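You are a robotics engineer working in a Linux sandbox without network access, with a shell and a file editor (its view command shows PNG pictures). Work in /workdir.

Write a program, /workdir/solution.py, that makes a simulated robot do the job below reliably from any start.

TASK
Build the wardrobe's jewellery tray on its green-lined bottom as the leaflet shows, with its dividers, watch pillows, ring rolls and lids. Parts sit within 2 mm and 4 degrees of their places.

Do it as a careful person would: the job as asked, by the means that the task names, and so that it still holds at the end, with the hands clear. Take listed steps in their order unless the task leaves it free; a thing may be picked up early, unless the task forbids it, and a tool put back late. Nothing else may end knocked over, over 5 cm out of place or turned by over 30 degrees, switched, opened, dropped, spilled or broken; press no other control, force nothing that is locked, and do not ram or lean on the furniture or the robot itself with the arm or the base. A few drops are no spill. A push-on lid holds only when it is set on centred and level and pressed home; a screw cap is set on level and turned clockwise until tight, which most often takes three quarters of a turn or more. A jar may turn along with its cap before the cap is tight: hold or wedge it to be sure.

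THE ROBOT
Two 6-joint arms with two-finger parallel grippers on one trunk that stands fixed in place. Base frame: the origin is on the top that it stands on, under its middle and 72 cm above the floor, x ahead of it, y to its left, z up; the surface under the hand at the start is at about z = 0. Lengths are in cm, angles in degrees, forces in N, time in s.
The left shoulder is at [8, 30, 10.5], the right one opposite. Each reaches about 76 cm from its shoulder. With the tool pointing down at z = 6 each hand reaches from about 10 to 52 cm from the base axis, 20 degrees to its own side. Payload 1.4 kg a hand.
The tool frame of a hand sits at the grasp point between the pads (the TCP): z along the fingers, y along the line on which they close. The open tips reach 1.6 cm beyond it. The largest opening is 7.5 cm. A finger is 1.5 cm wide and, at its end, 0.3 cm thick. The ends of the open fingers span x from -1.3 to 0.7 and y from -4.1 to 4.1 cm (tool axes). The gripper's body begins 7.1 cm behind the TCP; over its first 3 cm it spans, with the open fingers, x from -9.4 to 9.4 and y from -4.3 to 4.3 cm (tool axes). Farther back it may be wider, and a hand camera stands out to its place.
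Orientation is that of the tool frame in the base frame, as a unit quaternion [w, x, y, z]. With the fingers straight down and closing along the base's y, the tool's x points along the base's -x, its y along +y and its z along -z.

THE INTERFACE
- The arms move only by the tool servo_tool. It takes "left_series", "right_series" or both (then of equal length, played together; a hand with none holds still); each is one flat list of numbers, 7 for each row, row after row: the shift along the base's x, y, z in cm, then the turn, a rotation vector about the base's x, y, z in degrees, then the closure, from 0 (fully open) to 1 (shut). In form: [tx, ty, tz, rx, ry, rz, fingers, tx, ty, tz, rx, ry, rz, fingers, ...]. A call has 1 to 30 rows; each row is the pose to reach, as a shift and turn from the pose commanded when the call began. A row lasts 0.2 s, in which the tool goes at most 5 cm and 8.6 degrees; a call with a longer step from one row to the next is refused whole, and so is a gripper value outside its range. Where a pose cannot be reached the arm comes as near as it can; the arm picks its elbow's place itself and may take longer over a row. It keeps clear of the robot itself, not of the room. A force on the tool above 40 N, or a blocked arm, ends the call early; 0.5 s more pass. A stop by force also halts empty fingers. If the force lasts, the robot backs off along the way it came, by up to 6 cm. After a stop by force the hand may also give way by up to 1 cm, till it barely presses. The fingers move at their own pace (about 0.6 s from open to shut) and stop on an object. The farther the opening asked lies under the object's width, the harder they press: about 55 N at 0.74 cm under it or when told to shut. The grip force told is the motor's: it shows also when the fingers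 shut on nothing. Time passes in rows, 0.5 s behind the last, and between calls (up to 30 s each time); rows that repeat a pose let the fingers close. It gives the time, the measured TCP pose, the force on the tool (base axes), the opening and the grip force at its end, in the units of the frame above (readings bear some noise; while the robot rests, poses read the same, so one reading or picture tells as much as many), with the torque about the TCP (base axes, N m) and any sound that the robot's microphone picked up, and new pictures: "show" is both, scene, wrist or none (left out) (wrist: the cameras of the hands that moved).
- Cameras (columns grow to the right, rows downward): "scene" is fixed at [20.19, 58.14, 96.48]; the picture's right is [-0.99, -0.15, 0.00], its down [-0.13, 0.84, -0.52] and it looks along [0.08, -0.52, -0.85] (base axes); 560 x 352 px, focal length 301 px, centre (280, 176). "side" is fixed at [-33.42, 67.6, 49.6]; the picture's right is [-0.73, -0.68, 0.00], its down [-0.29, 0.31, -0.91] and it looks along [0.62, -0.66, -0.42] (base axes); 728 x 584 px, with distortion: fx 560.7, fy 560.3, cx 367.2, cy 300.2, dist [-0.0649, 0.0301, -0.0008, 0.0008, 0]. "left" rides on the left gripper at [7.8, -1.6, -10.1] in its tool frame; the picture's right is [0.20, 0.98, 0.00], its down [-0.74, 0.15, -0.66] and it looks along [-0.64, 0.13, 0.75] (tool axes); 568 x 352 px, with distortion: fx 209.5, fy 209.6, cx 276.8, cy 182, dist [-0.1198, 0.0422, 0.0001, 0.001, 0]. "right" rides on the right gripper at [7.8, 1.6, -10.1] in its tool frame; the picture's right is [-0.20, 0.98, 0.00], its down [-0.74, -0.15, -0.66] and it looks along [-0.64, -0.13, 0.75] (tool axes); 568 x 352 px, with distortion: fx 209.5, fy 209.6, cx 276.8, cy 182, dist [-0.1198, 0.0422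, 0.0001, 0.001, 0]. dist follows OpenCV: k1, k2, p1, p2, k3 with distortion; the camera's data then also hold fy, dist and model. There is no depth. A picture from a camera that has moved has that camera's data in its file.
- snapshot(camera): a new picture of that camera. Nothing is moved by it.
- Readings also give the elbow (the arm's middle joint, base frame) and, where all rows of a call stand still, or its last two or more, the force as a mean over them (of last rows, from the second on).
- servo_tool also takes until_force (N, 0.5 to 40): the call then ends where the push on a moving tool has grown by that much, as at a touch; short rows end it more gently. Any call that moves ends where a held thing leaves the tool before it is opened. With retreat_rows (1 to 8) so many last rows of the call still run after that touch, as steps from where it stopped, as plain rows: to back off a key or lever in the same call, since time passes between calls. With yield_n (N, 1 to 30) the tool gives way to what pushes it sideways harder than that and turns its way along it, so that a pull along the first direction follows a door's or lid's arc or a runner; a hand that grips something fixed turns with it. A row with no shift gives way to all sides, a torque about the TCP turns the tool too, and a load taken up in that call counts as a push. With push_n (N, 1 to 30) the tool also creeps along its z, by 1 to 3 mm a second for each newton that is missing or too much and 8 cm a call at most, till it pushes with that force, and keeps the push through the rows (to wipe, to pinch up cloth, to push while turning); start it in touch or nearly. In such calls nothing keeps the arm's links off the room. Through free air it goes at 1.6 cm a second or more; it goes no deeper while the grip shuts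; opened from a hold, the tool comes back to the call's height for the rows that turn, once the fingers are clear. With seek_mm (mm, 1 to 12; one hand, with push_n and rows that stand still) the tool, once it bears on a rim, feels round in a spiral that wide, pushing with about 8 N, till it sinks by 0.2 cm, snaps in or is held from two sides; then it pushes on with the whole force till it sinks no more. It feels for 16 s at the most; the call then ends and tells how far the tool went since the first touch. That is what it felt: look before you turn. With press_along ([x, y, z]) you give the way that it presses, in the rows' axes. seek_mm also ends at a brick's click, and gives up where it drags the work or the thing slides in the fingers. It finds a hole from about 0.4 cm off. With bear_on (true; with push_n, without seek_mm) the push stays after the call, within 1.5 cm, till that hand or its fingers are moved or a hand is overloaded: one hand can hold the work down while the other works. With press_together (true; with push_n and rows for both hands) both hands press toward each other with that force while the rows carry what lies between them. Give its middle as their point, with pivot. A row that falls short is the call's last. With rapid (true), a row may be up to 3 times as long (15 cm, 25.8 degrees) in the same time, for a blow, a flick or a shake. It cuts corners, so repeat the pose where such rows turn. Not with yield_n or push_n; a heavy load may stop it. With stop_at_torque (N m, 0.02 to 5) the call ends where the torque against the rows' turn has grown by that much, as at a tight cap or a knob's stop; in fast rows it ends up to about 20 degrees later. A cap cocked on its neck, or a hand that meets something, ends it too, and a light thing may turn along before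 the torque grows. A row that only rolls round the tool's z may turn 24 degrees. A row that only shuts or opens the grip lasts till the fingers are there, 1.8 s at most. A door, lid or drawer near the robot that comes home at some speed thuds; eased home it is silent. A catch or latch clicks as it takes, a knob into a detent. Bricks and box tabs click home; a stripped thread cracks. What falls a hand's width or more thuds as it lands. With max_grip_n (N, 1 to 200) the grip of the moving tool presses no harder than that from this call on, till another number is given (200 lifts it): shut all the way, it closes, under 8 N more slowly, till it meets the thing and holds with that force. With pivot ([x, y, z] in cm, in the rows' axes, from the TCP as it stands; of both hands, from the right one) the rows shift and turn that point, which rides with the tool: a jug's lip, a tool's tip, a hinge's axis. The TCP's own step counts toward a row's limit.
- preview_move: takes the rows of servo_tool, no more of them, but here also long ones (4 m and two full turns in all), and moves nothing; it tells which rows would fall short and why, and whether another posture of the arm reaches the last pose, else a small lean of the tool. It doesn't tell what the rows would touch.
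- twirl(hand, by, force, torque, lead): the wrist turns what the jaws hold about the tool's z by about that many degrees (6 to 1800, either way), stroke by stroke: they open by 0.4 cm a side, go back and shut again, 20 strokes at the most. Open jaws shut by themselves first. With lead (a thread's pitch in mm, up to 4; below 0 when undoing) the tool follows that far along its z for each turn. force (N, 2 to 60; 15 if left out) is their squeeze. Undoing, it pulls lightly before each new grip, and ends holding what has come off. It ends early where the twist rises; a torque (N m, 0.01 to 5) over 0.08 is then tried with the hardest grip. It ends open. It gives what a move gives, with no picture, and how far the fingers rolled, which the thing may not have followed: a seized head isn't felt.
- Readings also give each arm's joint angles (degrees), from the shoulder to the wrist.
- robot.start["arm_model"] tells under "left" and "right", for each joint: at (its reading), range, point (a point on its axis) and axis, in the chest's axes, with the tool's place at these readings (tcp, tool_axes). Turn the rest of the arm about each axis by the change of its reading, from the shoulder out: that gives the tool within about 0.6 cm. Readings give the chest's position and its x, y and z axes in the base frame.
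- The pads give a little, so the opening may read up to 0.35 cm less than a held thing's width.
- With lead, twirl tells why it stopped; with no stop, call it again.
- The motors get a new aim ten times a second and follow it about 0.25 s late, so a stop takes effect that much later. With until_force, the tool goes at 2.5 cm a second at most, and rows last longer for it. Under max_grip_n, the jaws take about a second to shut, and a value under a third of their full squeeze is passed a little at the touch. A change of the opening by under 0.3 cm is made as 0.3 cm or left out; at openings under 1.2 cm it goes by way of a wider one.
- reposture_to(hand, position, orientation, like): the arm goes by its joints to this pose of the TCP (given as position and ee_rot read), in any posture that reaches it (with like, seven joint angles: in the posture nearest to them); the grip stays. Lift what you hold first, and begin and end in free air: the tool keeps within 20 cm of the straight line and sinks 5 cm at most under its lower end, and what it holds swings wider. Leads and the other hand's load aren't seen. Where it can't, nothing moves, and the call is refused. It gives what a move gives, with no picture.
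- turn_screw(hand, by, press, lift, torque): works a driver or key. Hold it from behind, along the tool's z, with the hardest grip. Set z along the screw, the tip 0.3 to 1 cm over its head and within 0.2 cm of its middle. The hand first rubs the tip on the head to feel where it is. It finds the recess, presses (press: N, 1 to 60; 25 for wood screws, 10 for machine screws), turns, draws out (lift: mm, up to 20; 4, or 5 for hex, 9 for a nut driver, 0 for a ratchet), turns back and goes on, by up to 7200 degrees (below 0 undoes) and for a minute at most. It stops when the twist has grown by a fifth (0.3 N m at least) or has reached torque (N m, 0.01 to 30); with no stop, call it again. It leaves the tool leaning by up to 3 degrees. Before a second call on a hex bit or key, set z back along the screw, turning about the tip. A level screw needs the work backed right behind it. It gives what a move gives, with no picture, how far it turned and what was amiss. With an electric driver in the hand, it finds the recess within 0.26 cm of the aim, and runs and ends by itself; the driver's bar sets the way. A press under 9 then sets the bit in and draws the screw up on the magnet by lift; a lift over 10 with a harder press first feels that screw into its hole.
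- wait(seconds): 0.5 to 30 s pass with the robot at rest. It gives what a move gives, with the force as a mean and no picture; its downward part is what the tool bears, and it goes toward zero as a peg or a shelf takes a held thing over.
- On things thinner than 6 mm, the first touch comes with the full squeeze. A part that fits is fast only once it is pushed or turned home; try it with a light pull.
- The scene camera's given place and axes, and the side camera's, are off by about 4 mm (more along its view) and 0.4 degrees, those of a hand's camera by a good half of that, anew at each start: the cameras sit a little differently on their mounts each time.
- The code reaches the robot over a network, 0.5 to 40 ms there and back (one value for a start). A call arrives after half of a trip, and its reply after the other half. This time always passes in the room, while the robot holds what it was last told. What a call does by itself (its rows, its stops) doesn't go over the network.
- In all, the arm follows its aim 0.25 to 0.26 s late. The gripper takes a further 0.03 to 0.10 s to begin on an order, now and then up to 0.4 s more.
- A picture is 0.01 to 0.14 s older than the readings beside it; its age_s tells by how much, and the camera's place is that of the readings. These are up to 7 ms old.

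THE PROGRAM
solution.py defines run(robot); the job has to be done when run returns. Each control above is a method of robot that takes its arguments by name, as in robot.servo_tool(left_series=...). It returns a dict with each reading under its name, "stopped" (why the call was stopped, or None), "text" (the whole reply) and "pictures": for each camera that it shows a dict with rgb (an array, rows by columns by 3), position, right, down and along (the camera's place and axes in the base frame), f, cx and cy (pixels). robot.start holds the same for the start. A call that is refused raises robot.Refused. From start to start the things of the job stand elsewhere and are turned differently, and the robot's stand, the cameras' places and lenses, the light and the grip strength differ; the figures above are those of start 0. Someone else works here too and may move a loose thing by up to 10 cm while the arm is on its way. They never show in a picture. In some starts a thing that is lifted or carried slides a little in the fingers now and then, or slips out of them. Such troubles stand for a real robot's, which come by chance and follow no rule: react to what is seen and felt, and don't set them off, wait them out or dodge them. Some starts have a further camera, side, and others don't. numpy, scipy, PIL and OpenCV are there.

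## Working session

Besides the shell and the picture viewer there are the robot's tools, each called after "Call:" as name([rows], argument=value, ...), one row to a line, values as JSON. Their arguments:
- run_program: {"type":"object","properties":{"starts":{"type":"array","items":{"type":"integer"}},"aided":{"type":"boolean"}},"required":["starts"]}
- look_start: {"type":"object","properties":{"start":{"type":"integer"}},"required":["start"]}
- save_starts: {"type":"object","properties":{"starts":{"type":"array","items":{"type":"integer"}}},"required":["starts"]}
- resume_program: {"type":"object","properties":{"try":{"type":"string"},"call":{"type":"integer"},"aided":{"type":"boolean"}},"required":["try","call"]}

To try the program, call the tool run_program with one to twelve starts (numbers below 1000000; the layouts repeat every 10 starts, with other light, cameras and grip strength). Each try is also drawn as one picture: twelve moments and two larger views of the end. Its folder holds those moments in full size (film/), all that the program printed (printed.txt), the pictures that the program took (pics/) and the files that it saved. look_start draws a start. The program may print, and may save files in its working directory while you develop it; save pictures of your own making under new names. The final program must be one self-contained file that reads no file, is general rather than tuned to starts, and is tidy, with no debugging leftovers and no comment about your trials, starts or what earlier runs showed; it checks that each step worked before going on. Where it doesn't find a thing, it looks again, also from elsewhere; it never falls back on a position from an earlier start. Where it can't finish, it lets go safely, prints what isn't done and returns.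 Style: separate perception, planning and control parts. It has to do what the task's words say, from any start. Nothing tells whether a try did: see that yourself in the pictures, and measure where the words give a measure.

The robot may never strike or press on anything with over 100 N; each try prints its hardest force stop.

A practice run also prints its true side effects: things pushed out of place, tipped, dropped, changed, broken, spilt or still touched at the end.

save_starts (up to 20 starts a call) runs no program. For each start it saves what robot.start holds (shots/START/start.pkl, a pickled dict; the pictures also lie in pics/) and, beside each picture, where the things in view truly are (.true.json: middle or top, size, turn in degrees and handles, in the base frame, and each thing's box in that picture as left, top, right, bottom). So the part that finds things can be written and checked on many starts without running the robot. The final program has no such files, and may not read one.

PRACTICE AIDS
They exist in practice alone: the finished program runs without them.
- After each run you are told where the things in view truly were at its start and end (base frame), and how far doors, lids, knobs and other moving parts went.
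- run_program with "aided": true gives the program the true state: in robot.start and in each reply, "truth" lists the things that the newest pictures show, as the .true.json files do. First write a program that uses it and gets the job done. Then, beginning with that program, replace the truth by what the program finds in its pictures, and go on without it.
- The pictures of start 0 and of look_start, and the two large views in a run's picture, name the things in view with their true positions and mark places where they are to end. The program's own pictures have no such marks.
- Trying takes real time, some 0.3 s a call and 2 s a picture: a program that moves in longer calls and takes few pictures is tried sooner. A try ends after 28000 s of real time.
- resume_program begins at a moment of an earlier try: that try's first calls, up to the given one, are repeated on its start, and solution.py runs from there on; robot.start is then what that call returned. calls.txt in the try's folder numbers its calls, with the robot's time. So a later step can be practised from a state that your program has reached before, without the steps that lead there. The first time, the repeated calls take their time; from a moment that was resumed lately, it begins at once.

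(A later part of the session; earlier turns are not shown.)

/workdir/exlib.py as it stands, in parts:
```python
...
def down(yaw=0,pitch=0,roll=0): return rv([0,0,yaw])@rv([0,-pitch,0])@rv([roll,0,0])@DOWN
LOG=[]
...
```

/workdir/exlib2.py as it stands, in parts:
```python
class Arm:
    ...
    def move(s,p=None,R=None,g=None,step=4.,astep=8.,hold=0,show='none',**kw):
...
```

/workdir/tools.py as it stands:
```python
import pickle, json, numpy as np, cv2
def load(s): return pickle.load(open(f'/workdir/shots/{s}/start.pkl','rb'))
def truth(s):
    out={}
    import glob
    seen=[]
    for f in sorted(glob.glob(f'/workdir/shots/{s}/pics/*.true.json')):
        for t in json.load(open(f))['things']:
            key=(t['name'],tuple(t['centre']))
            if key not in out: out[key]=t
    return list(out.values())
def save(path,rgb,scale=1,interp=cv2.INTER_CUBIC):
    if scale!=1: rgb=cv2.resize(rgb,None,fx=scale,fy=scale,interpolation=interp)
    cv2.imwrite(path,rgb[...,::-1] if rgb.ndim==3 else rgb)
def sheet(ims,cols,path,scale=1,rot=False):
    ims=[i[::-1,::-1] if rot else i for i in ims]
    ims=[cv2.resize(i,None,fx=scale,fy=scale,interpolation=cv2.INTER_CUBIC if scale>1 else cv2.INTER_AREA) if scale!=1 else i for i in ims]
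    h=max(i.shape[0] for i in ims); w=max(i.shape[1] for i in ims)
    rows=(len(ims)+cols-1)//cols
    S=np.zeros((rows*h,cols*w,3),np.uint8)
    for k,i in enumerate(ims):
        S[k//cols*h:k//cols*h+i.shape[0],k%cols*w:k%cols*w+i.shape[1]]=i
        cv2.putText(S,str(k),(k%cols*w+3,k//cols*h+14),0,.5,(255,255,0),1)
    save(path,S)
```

View /workdir/tmp/a.png

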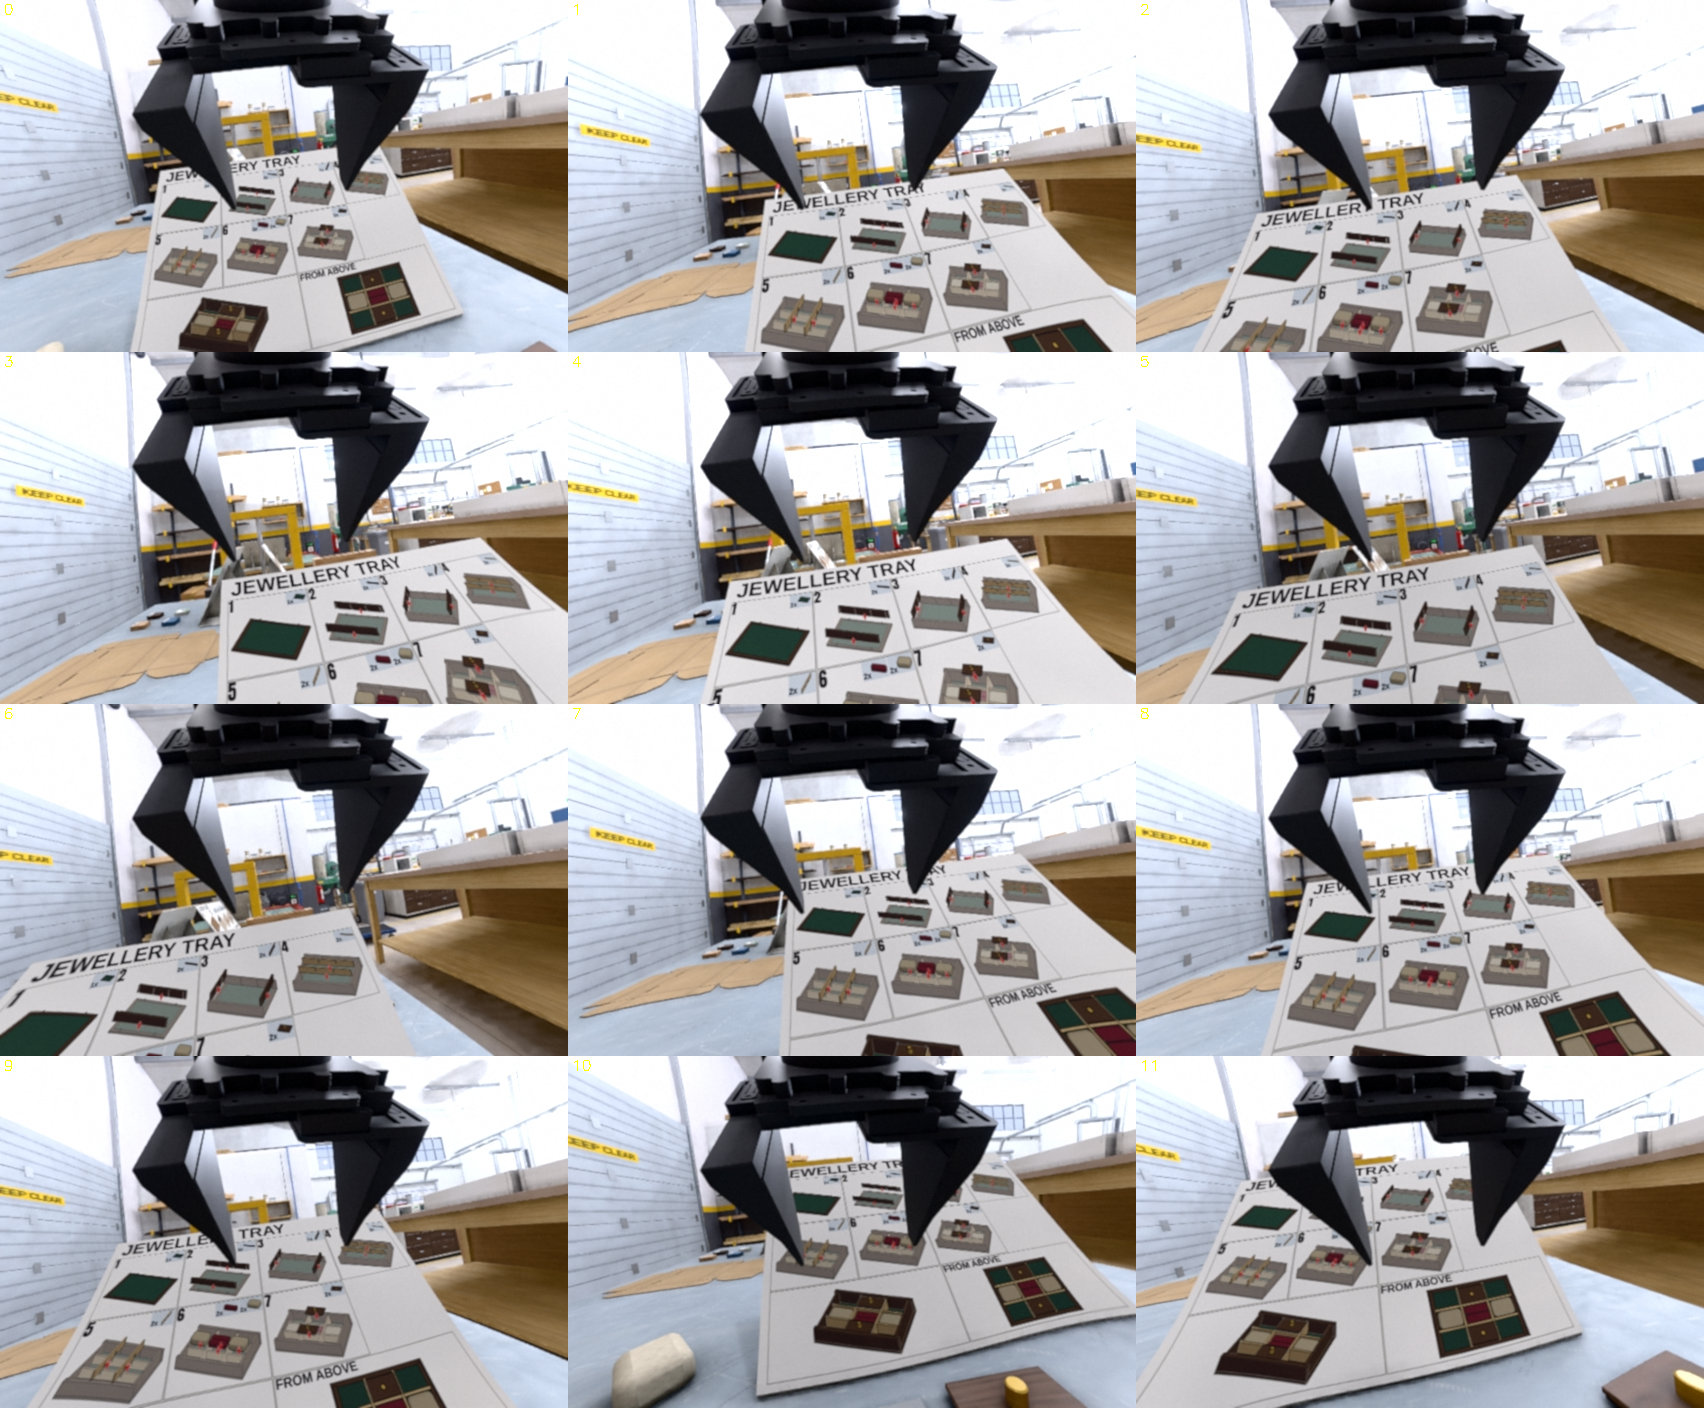

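View /workdir/tmp/b.png

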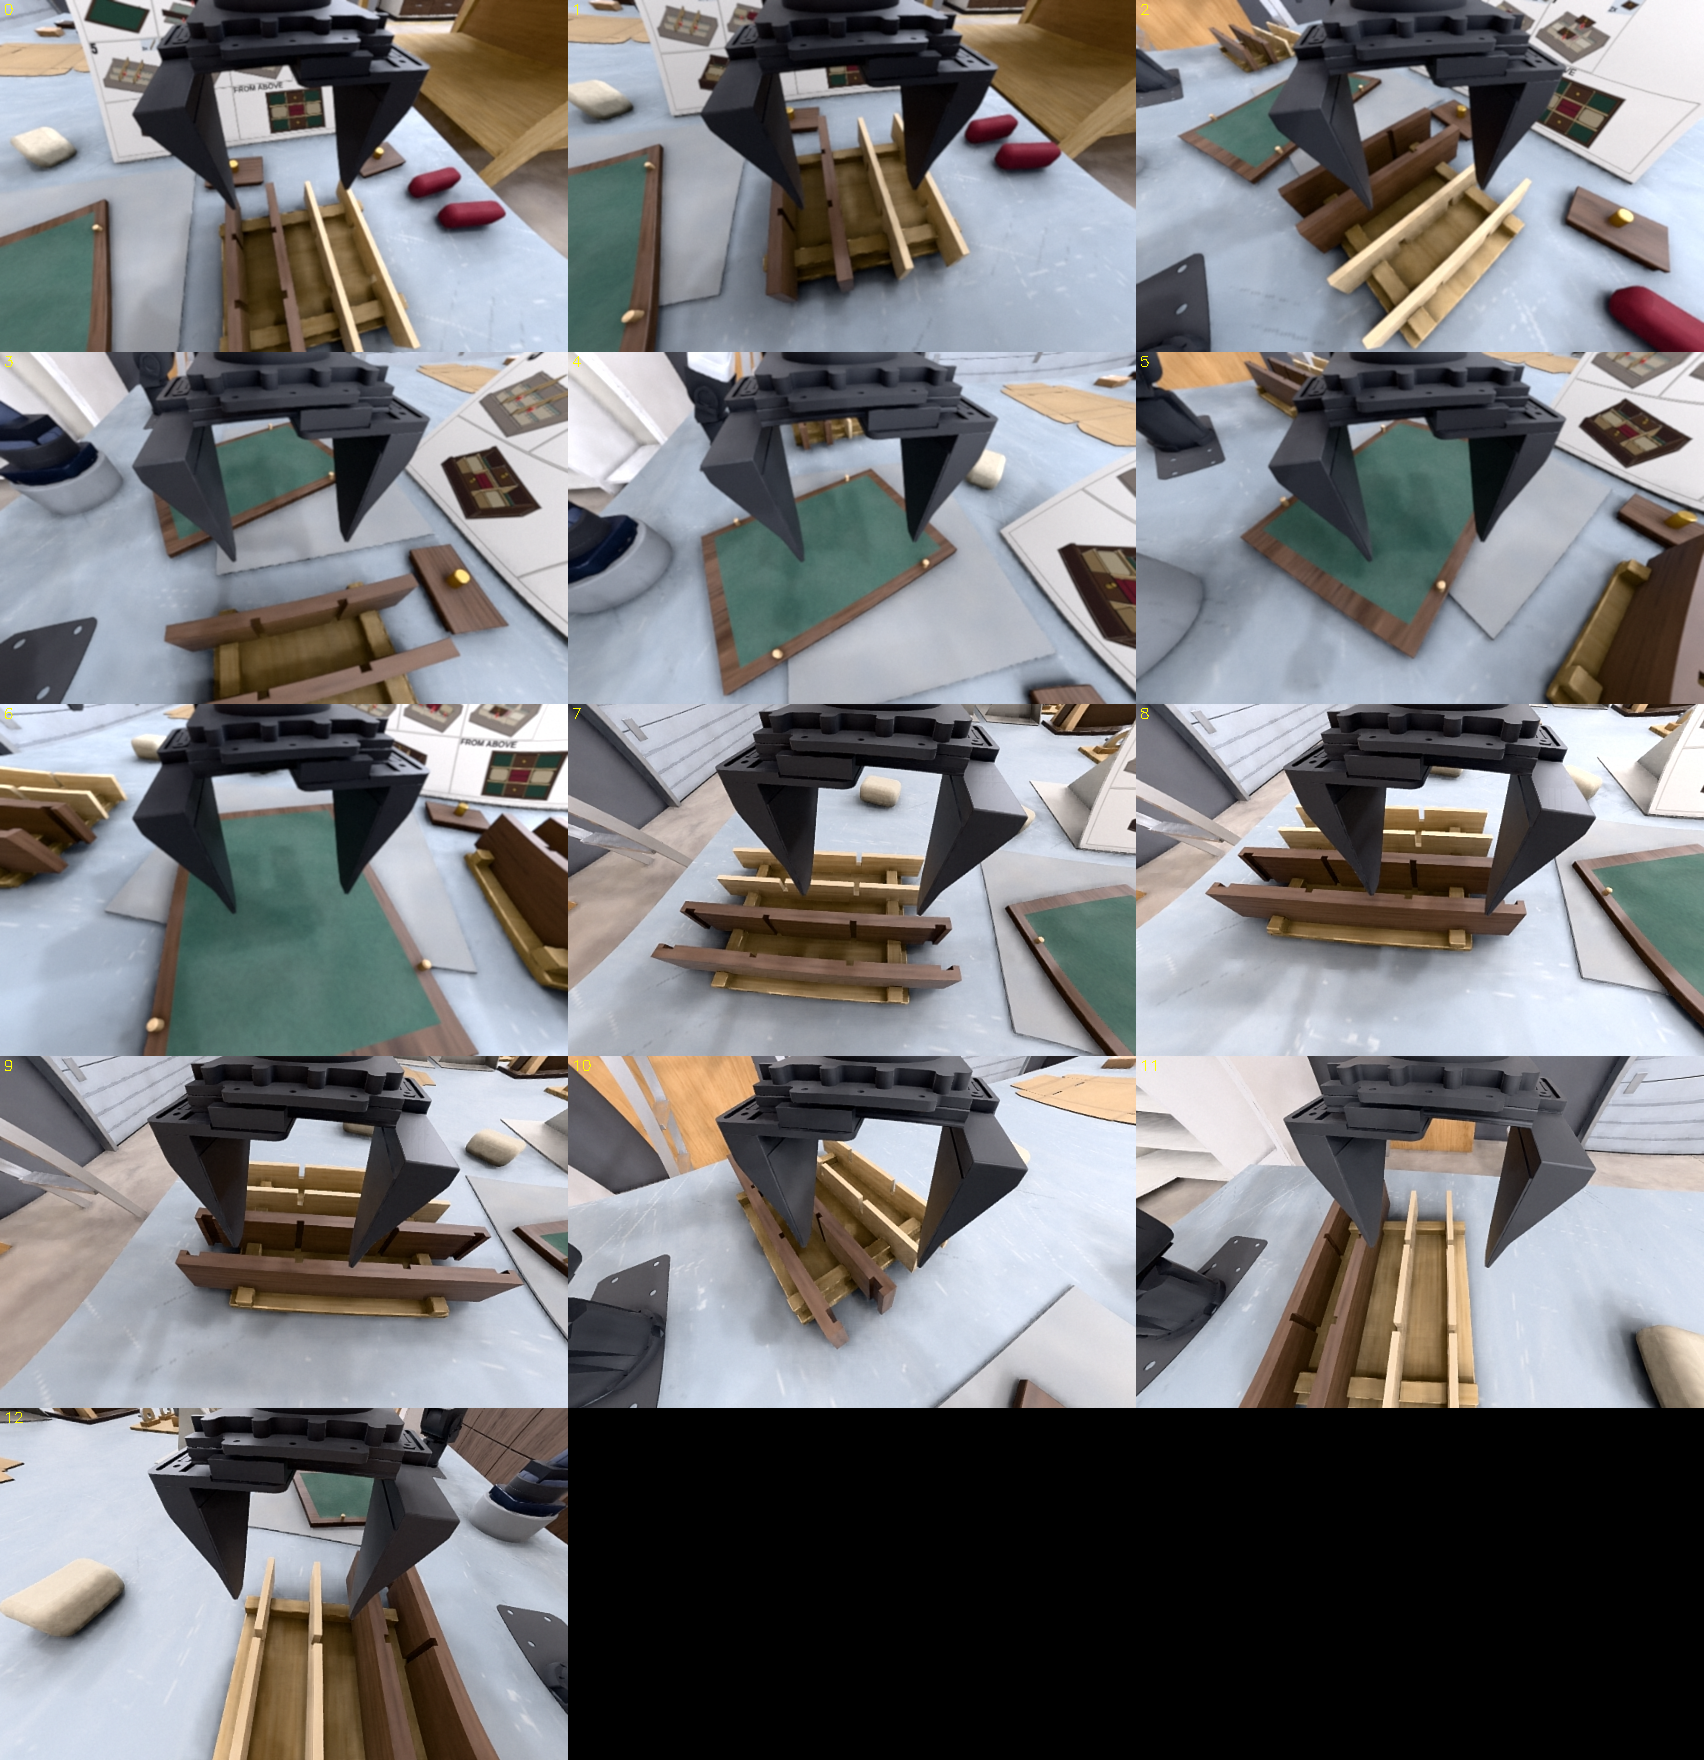

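```bash
cd /workdir; python3 -c "
from tools import *
L=pickle.load(open('runs/004_start0/log.pkl','rb'))
ims=[l['rep']['pictures'][l['side']]['rgb'][::-1,::-1] for l in L if l['rep']['pictures']]
sheet([ims[6][220:352,60:400],ims[9][215:352,40:380],ims[11][190:340,60:400],ims[4][220:352,150:490]],1,'tmp/a.png',scale=3.5)
"
python3 - <<'E'
import sys; sys.path.insert(0,'/workdir')
from tools import *
out=[]
for s,c,b in [(1,'side',(440,200,720,400)),(3,'side',(460,190,728,400)),(8,'side',(440,120,728,380)),(7,'scene',(300,60,500,200)),(4,'scene',(340,60,560,260)),(2,'scene',(320,60,560,260))]:
    im=load(s)['pictures'][c]['rgb'][b[1]:b[3],b[0]:b[2]]
    out.append(cv2.resize(im,None,fx=560/im.shape[1],fy=560/im.shape[1],interpolation=cv2.INTER_CUBIC))
sheet(out,3,'/workdir/tmp/b.png')
E
```

```text
(no output)
```

View /workdir/tmp/a.png

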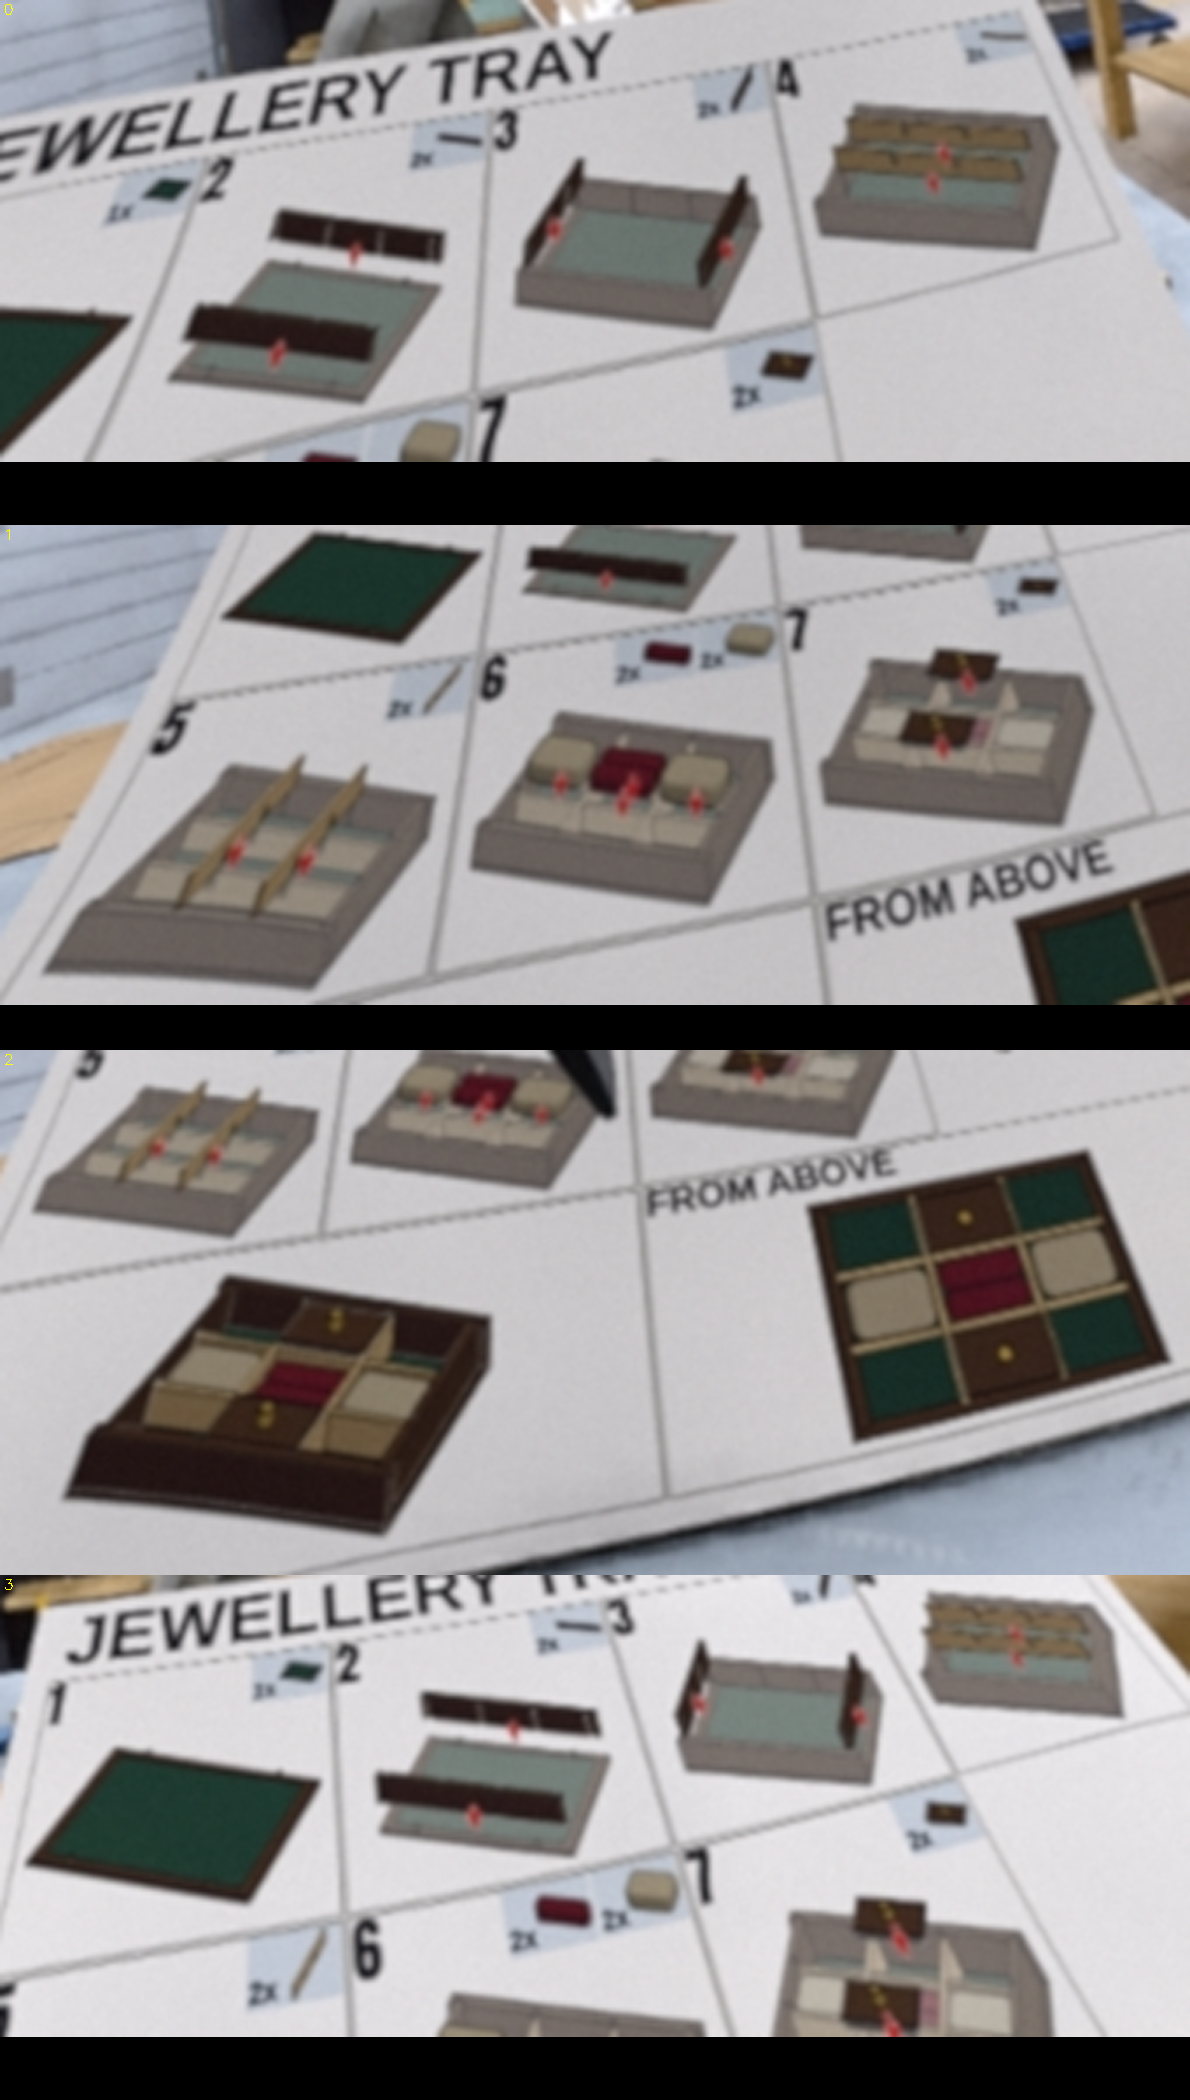

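View /workdir/tmp/b.png

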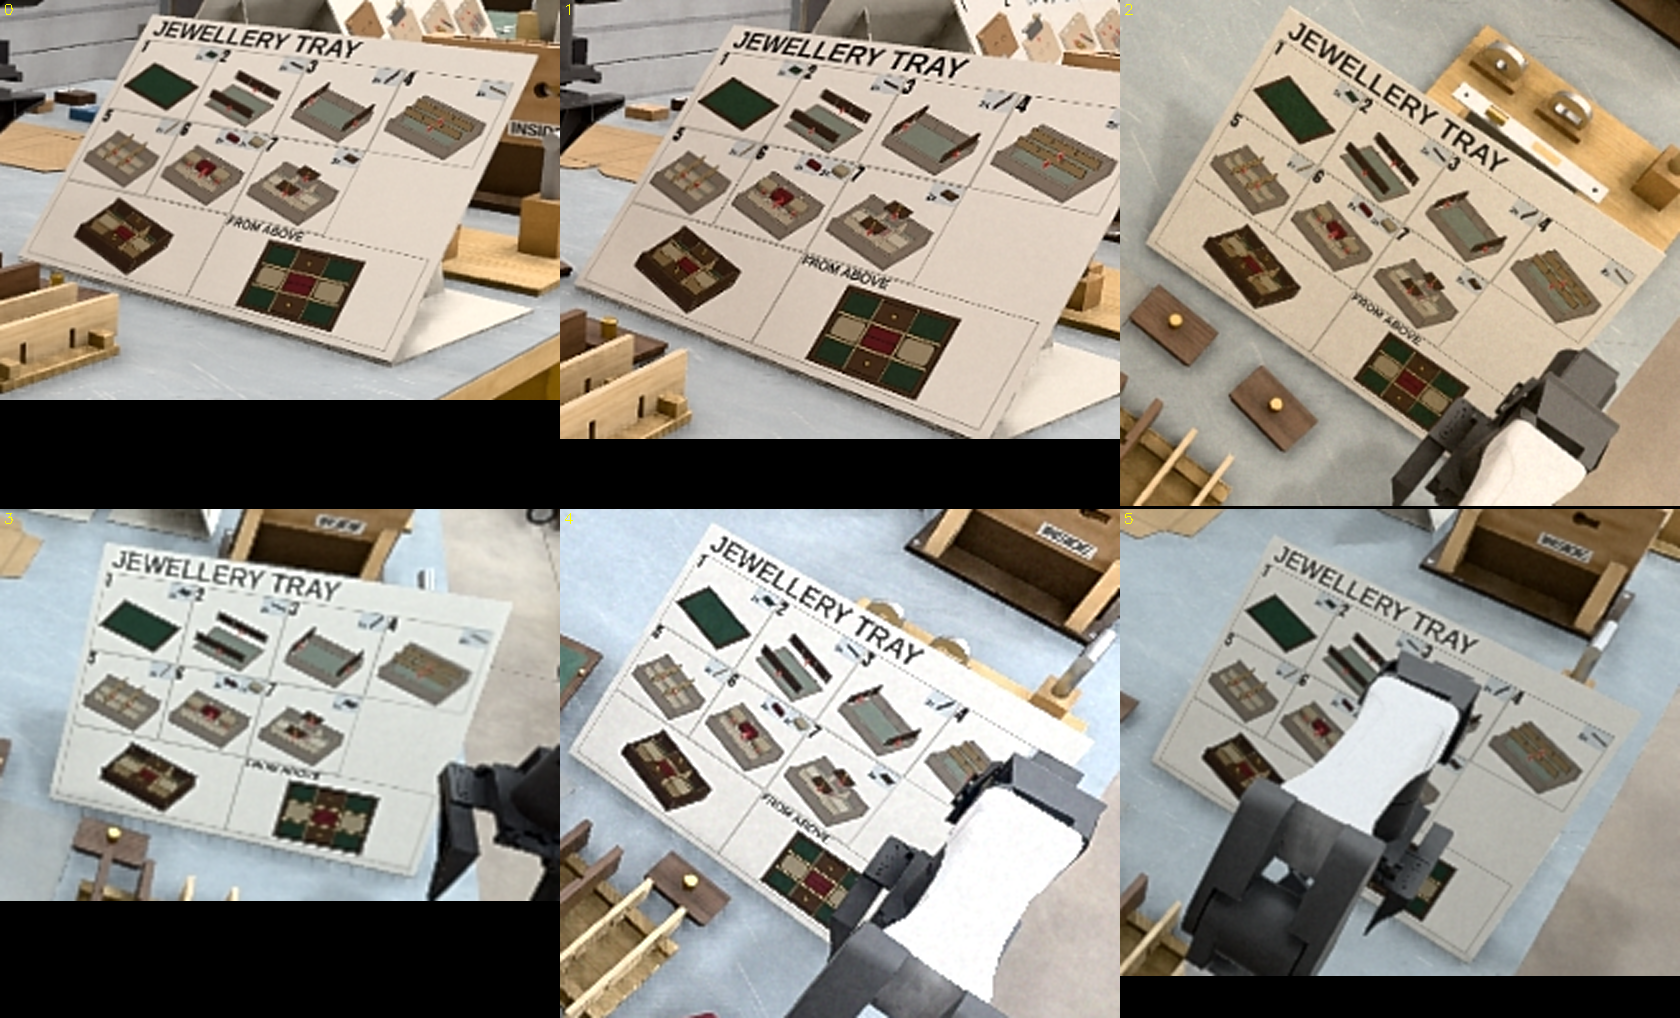

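```bash
cd /workdir; cat > body.py <<'E'
def run(robot):
    R=Arm(robot,'right'); L=Arm(robot,'left')
    def V(A,*a): A.move(*a,show='wrist',hold=2)
    def snap(c):
        r=robot.snapshot(camera=c); LOG.append(dict(side=c,rep=r))
    # long wall
    L.move([26.6,34.9,11],down(97),g=0.55)
    V(L,[26.6,34.9,9]); V(L,[26.6,34.9,4.8]); L.move(g=1,hold=4,show='wrist'); V(L,[26.6,34.9,12])
    L.move([28,14,14],down(30,0,0))
    V(L,[28,4,16],down(0,0,-35))
    R.move([30,-25,14],down(0,10))
    V(R,[26,-14,14],down(80,50)); V(R,[20,-10,12],down(90,55)); V(R,[36,-10,12],down(80,55))
    V(L,[28,4,18],down(0,0,-65)); snap('right')
    V(R,[20,-12,18],down(90,60)); V(R,[28,-14,18],down(90,60))
    snap('side')
    L.move([28,14,14],down(30,0,0)); L.move([26.6,34.9,12],down(97)); L.move([26.6,34.9,5.0]); L.move(g=0.55,hold=3); L.move([26.6,34.9,12])
    # lid
    R.move([36,-22,12],down(20,10))
    V(R,[42.7,-24,8],down(0,0)); V(R,[42.7,-24,3.0],down(0,0)); R.move(g=1,hold=4,show='wrist'); V(R,[42.7,-24,10])
    R.move([30,-10,16],down(40,20)); V(R,[26,-2,20],down(70,60))
    V(L,[26,16,14],down(-60,30)); V(L,[24,8,12],down(-80,60))
    V(R,[26,-2,18],down(70,20)); snap('left')
    V(L,[24,10,10],down(-80,50))
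    pickle.dump(LOG,open('log.pkl','wb'))
E
cat exlib.py kin.py exlib2.py body.py > solution.py
```

```text
(no output)
```

Call:
run_program(starts=[0], aided=true)

```text
start 0: the program ran to its end; ended at 57 s after 33 calls; force stops 0; side effects: jewel lid1 is still touched; picture: runs/005_start0/film.png
truly, at the start (base frame, cm): lined tray bottom middle [24.9, -1.6, 1.2], turned -160.0 degrees; long tray wall middle [22.2, 34.3, 3.2], turned -83.0 degrees; short tray wall middle [27.6, -24.2, 3.2], turned -179.0 degrees; long divider middle [31.1, 35.4, 2.7], turned -83.0 degrees; short divider middle [27.7, -33.2, 2.7], turned 1.0 degrees; watch pillow middle [55.3, 31.2, 1.9], turned -100.0 degrees; ring roll middle [29.1, -53.5, 1.6], turned -97.0 degrees; cell lid middle [42.7, -24.0, 1.3], turned -95.0 degrees; long tray wall middle [26.6, 34.9, 3.2], turned 97.0 degrees; short tray wall middle [27.6, -28.7, 3.2], turned 1.0 degrees; long divider middle [35.6, 36.0, 2.7], turned -83.0 degrees; short divider middle [27.7, -37.7, 2.7], turned 1.0 degrees; watch pillow middle [53.1, 7.4, 1.9], turned 46.0 degrees; ring roll middle [34.7, -51.8, 1.6], turned -85.0 degrees; cell lid middle [41.3, -45.9, 1.3], turned 100.0 degrees; long board holder middle [28.9, 35.1, 1.1], turned -83.0 degrees
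truly, at the end (base frame, cm): lined tray bottom middle [24.9, -1.6, 1.2], turned -160.0 degrees; long tray wall middle [22.1, 34.3, 3.2], turned -83.0 degrees; short tray wall middle [27.6, -24.2, 3.2], turned -179.0 degrees; long divider middle [31.1, 35.4, 2.7], turned -83.0 degrees; short divider middle [27.7, -33.2, 2.7], turned 1.0 degrees; watch pillow middle [55.3, 31.2, 1.9], turned -100.0 degrees; ring roll middle [29.1, -53.5, 1.6], turned -97.0 degrees; cell lid middle [26.4, -2.1, 15.3], turned -25.0 degrees; long tray wall middle [26.6, 35.0, 3.2], turned 97.0 degrees; short tray wall middle [27.6, -28.7, 3.2], turned 1.0 degrees; long divider middle [35.5, 35.9, 2.7], turned -83.0 degrees; short divider middle [27.7, -37.7, 2.7], turned 1.0 degrees; watch pillow middle [53.1, 7.4, 1.9], turned 46.0 degrees; ring roll middle [34.7, -51.8, 1.6], turned -85.0 degrees; cell lid middle [41.3, -45.9, 1.3], turned 100.0 degrees; long board holder middle [28.8, 35.1, 1.1], turned -83.0 degrees
[26.6 34.9  4.8] err [ 0.17 -0.05  0.22] [ 0.1 -0.4  0.4] F [-0.6, 0.2, 1.3] w 1.14
left 8.8 [26.6 34.9 12. ] err [-0.02 -0.09 -0.63] [-0.4  0.8  0.4] F [0.6, -1.0, -2.3] w 1.14
left 11.2 [28. 14. 14.] err [-0.09  0.19 -0.21] [-0.2 -0.2  0.7] F [-5.4, 2.6, -4.0] w 1.14
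left 13.3 [28.  4. 16.] err [0.22 0.3  0.15] [ 0.8 -0.5  0.8] F [0.8, 1.2, 1.8] w 1.14
right 14.4 [ 30. -25.  14.] err [ 0.08 -0.15 -0.03] [0.4 0.8 0.3] F [3.4, 0.2, 2.4] w 7.5
right 17.5 [ 26. -14.  14.] err [ 0.13 -0.26  0.1 ] [-0.7  0.3 -1.1] F [1.4, -1.0, 1.7] w 7.5
right 18.8 [ 20. -10.  12.] err [ 0.14 -0.09  0.07] [-0.5  0.2 -0.4] F [1.2, 0.2, 1.1] w 7.5
right 20.6 [ 36. -10.  12.] err [-0.37 -0.08 -0.35] [-0.5  0.4  0. ] F [-5.4, 0.4, -2.5] w 7.5
left 22.3 [28.  4. 18.] err [ 0.17 -0.06 -0.68] [1.7 0.4 0.3] F [3.9, -1.5, -0.6] w 1.14
right 24.2 [ 20. -12.  18.] err [ 0.42 -0.05  0.11] [-0.2 -0.8 -0.4] F [1.2, -0.6, 2.1] w 7.5
right 25.7 [ 28. -14.  18.] err [-0.16 -0.06 -0.36] [-0.7 -0.2 -0. ] F [-2.8, 2.0, -1.8] w 7.5
left 28.1 [28. 14. 14.] err [-0.07  0.06 -0.15] [-0.2 -0.2  0. ] F [-3.6, 2.6, -2.8] w 1.14
left 30.4 [26.6 34.9 12. ] err [ 0.04  0.04 -0.1 ] [ 0.2  0.4 -0.7] F [0.3, -0.6, -0.8] w 1.14
left 31.3 [26.6 34.9  5. ] err [0.06 0.13 1.13] [ 0.4 -0.2 -0.5] F [2.4, -0.5, 10.5] w 1.14
left 32.8 [26.6 34.9  5. ] err [-0.03  0.05  0.41] [ 0.3  0.  -0.5] F [0.1, 0.7, 1.9] w 3.34
left 33.8 [26.6 34.9 12. ] err [-0.17 -0.06 -0.46] [-0.1  1.  -0.4] F [0.3, -0.7, -1.8] w 3.34
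right 36.5 [ 36. -22.  12.] err [-0.1   0.03  0.07] [ 0.6 -0.4  0.4] F [-2.5, -0.2, -1.0] w 7.5
right 38.1 [ 42.7 -24.    8. ] err [-0.09  0.04  0.17] [ 0.2 -0.2  0.3] F [-5.0, 0.2, -0.7] w 7.5
right 39.4 [ 42.7 -24.    3. ] err [0.22 0.13 0.61] [ 0.2 -0.5  0.5] F [1.5, -0.2, 0.9] w 7.5
right 41.3 [ 42.7 -24.    3. ] err [0.1  0.11 0.4 ] [ 0.2 -0.5  0.1] F [0.2, 0.5, 1.4] w 1.13
right 42.6 [ 42.7 -24.   10. ] err [-0.17  0.06 -0.85] [-0.1  1.3  0.2] F [-1.6, -0.3, -2.9] w 1.13
right 44.4 [ 30. -10.  16.] err [ 0.19 -0.03 -0.12] [-0.3  1.1 -0.3] F [2.7, 1.9, 2.2] w 1.13
right 46.7 [26. -2. 20.] err [ 0.17 -0.24 -0.4 ] [-1.3  0.7 -0.9] F [2.0, 1.4, 2.4] w 1.13
left 51.6 [26. 16. 14.] err [-0.12  0.3  -0.24] [0.6 0.5 0.9] F [0.1, 0.7, -1.0] w 3.34
left 53.5 [24.  8. 12.] err [0.35 0.09 0.02] [0.6 0.  0.8] F [3.1, -0.2, 1.9] w 3.34
right 55.4 [26. -2. 18.] err [-0.11 -0.18 -0.08] [ 0.2  0.2 -0.1] F [-2.7, -4.6, -5.2] w 1.15
left 56.8 [24. 10. 10.] err [-0.17  0.04 -0.13] [-0.4  0.4 -0.1] F [-1.4, 0.9, -2.3] w 3.34
```

```bash
cd /workdir; python3 -c "
from tools import *
L=pickle.load(open('runs/005_start0/log.pkl','rb'))
ims=[p['rgb'] for l in L for p in l['rep']['pictures'].values() if p['rgb'].shape[0]==352]
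print(len(ims))
sheet([ims[i] for i in (0,1,2,3,5,6,7,9,10,11,12,13,14,15,17,18,20,21)],3,'tmp/a.png',rot=True)
"
```

```text
22
```

View /workdir/tmp/a.png

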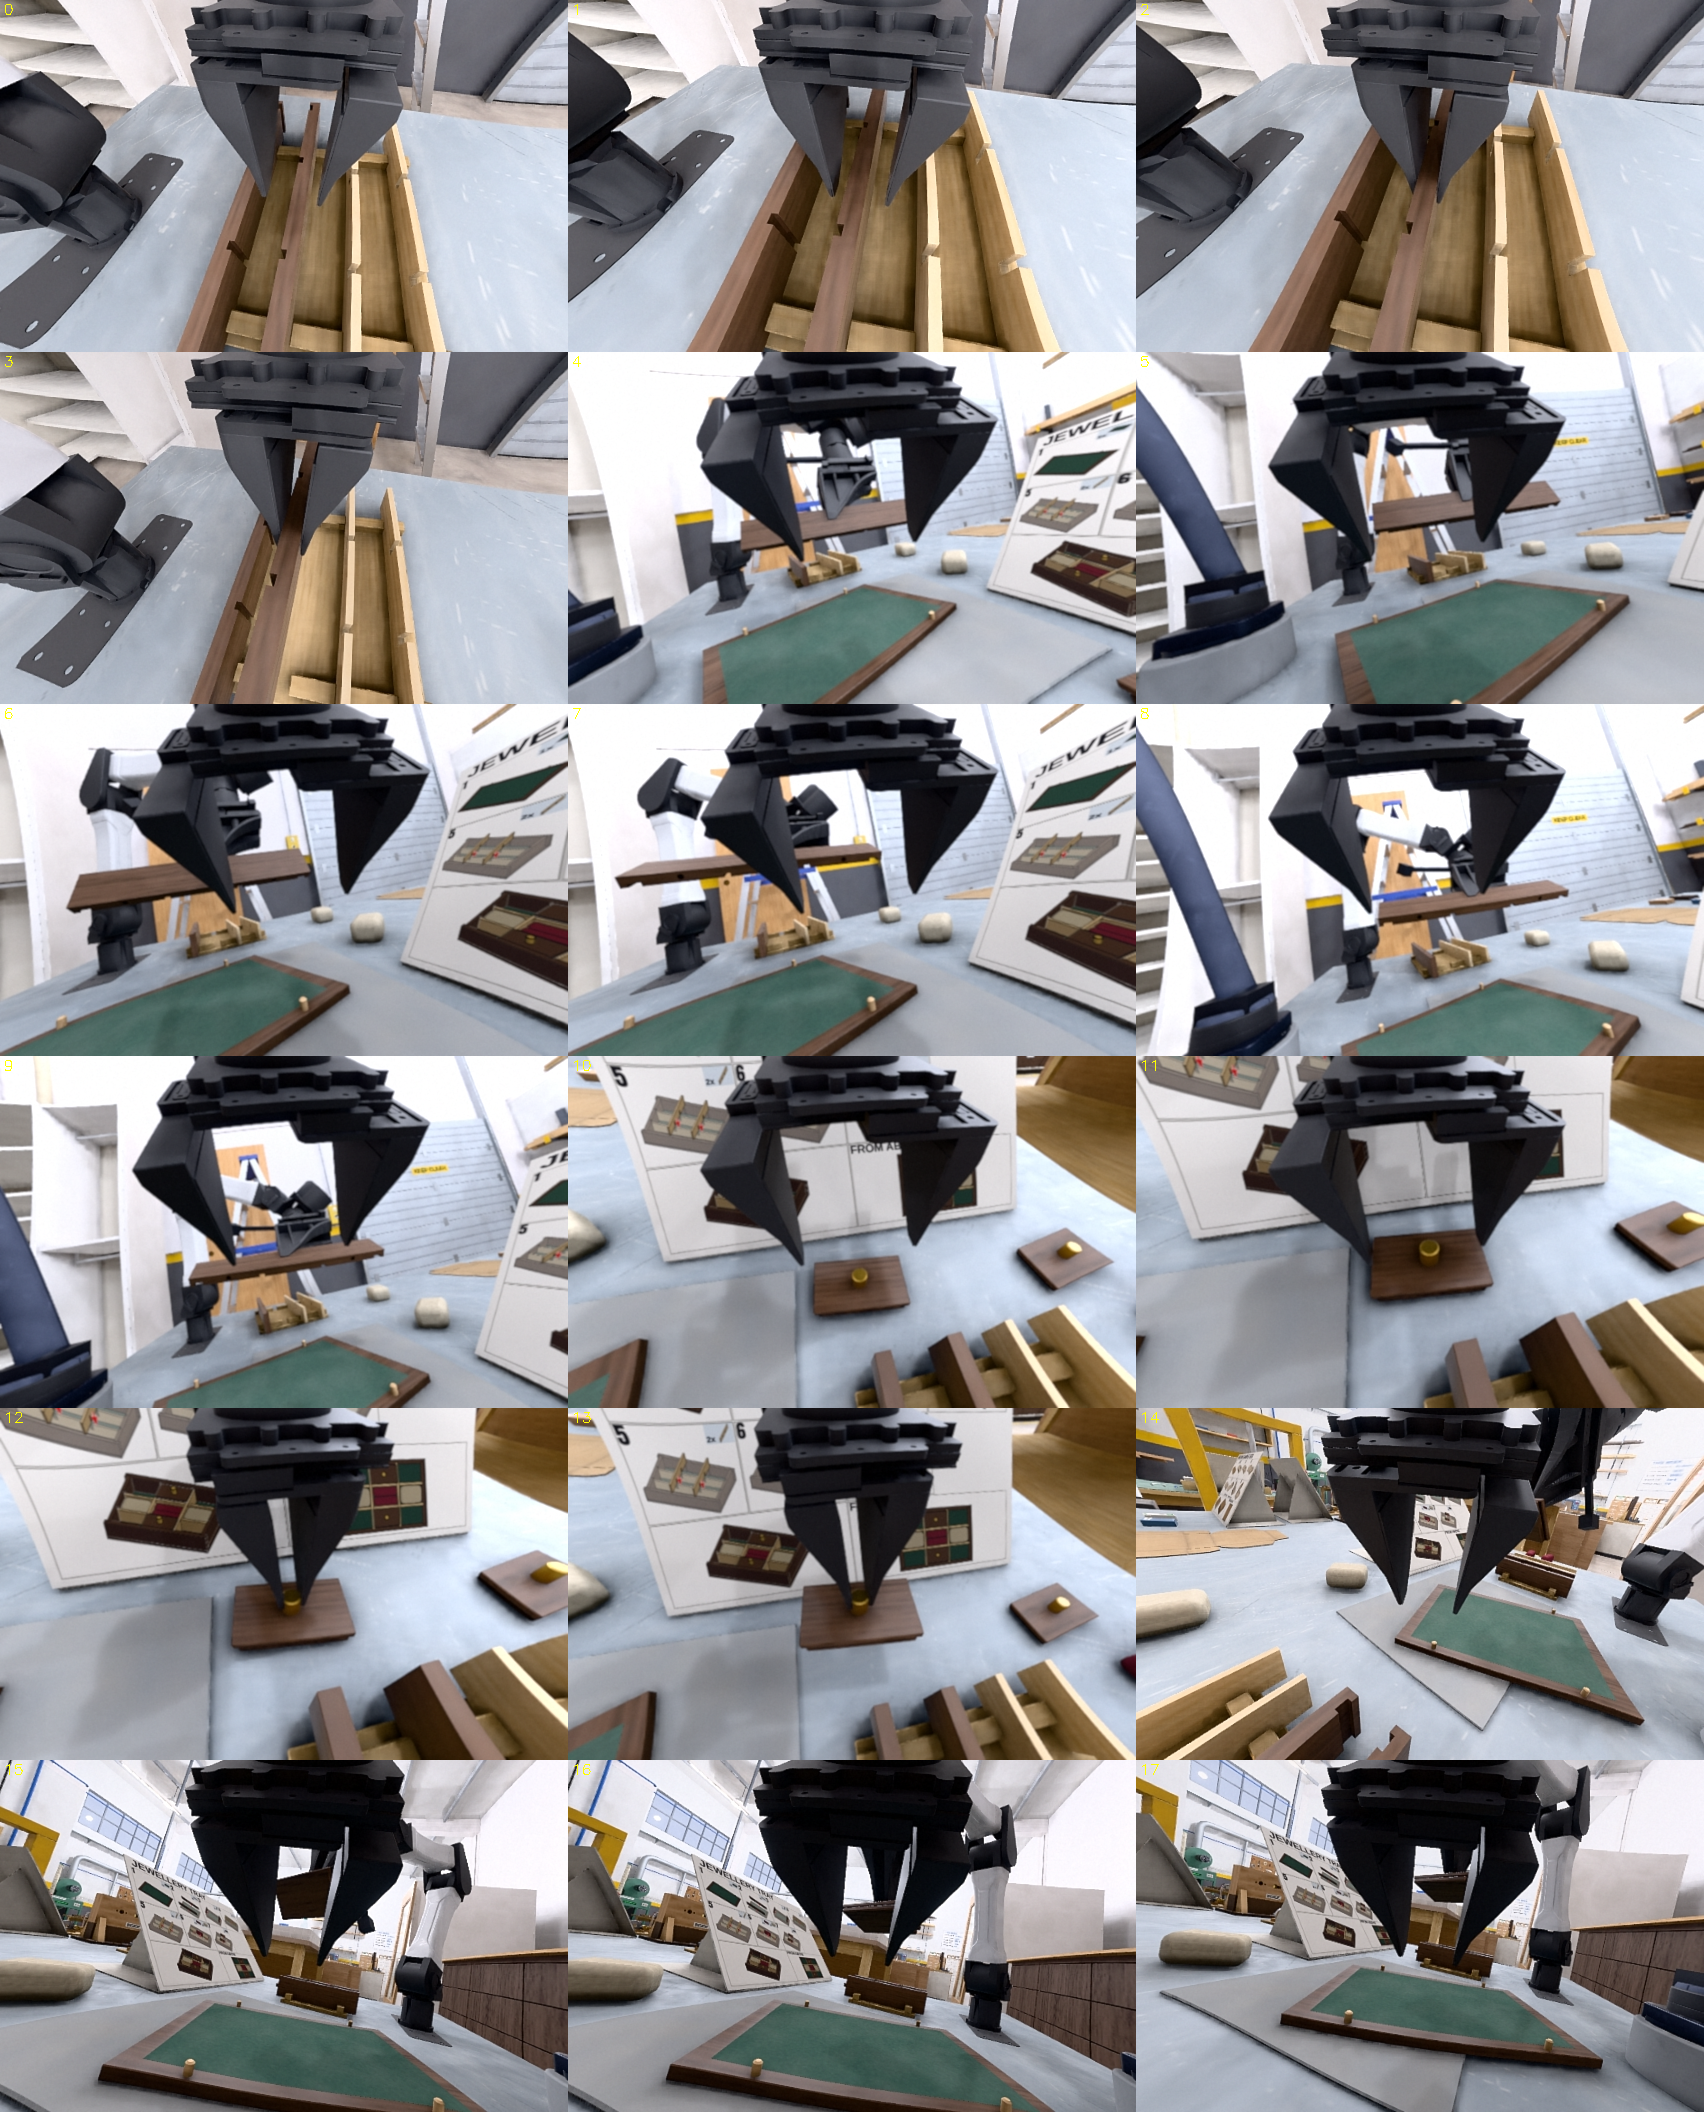

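```bash
cd /workdir; python3 -c "
from tools import *
L=pickle.load(open('runs/005_start0/log.pkl','rb'))
ims=[p['rgb'][::-1,::-1] for l in L for p in l['rep']['pictures'].values() if p['rgb'].shape[0]==352]
L=pickle.load(open('runs/004_start0/log.pkl','rb'))
im2=[l['rep']['pictures'][l['side']]['rgb'][::-1,::-1] for l in L if l['rep']['pictures']][12:]
def c(im,x,y,w,h,g=.6): return cv2.resize((255*(im[y:y+h,x:x+w]/255.)**g).astype(np.uint8),(400,280),interpolation=cv2.INTER_CUBIC)
sheet([c(ims[18],165,285,50,35),c(ims[9],40,140,100,70),c(ims[18],265,95,100,70,.4),c(ims[21],270,100,80,56,.4),c(ims[20],265,125,80,56,.4),c(ims[1],245,205,60,42),c(ims[2],345,225,60,42),c(ims[17],420,275,100,70),c(im2[10],230,180,120,84),c(im2[3],320,220,120,84),c(im2[2],180,190,150,105),c(im2[12],0,140,140,98,1)],4,'tmp/a.png')
"
```

```text
(no output)
```

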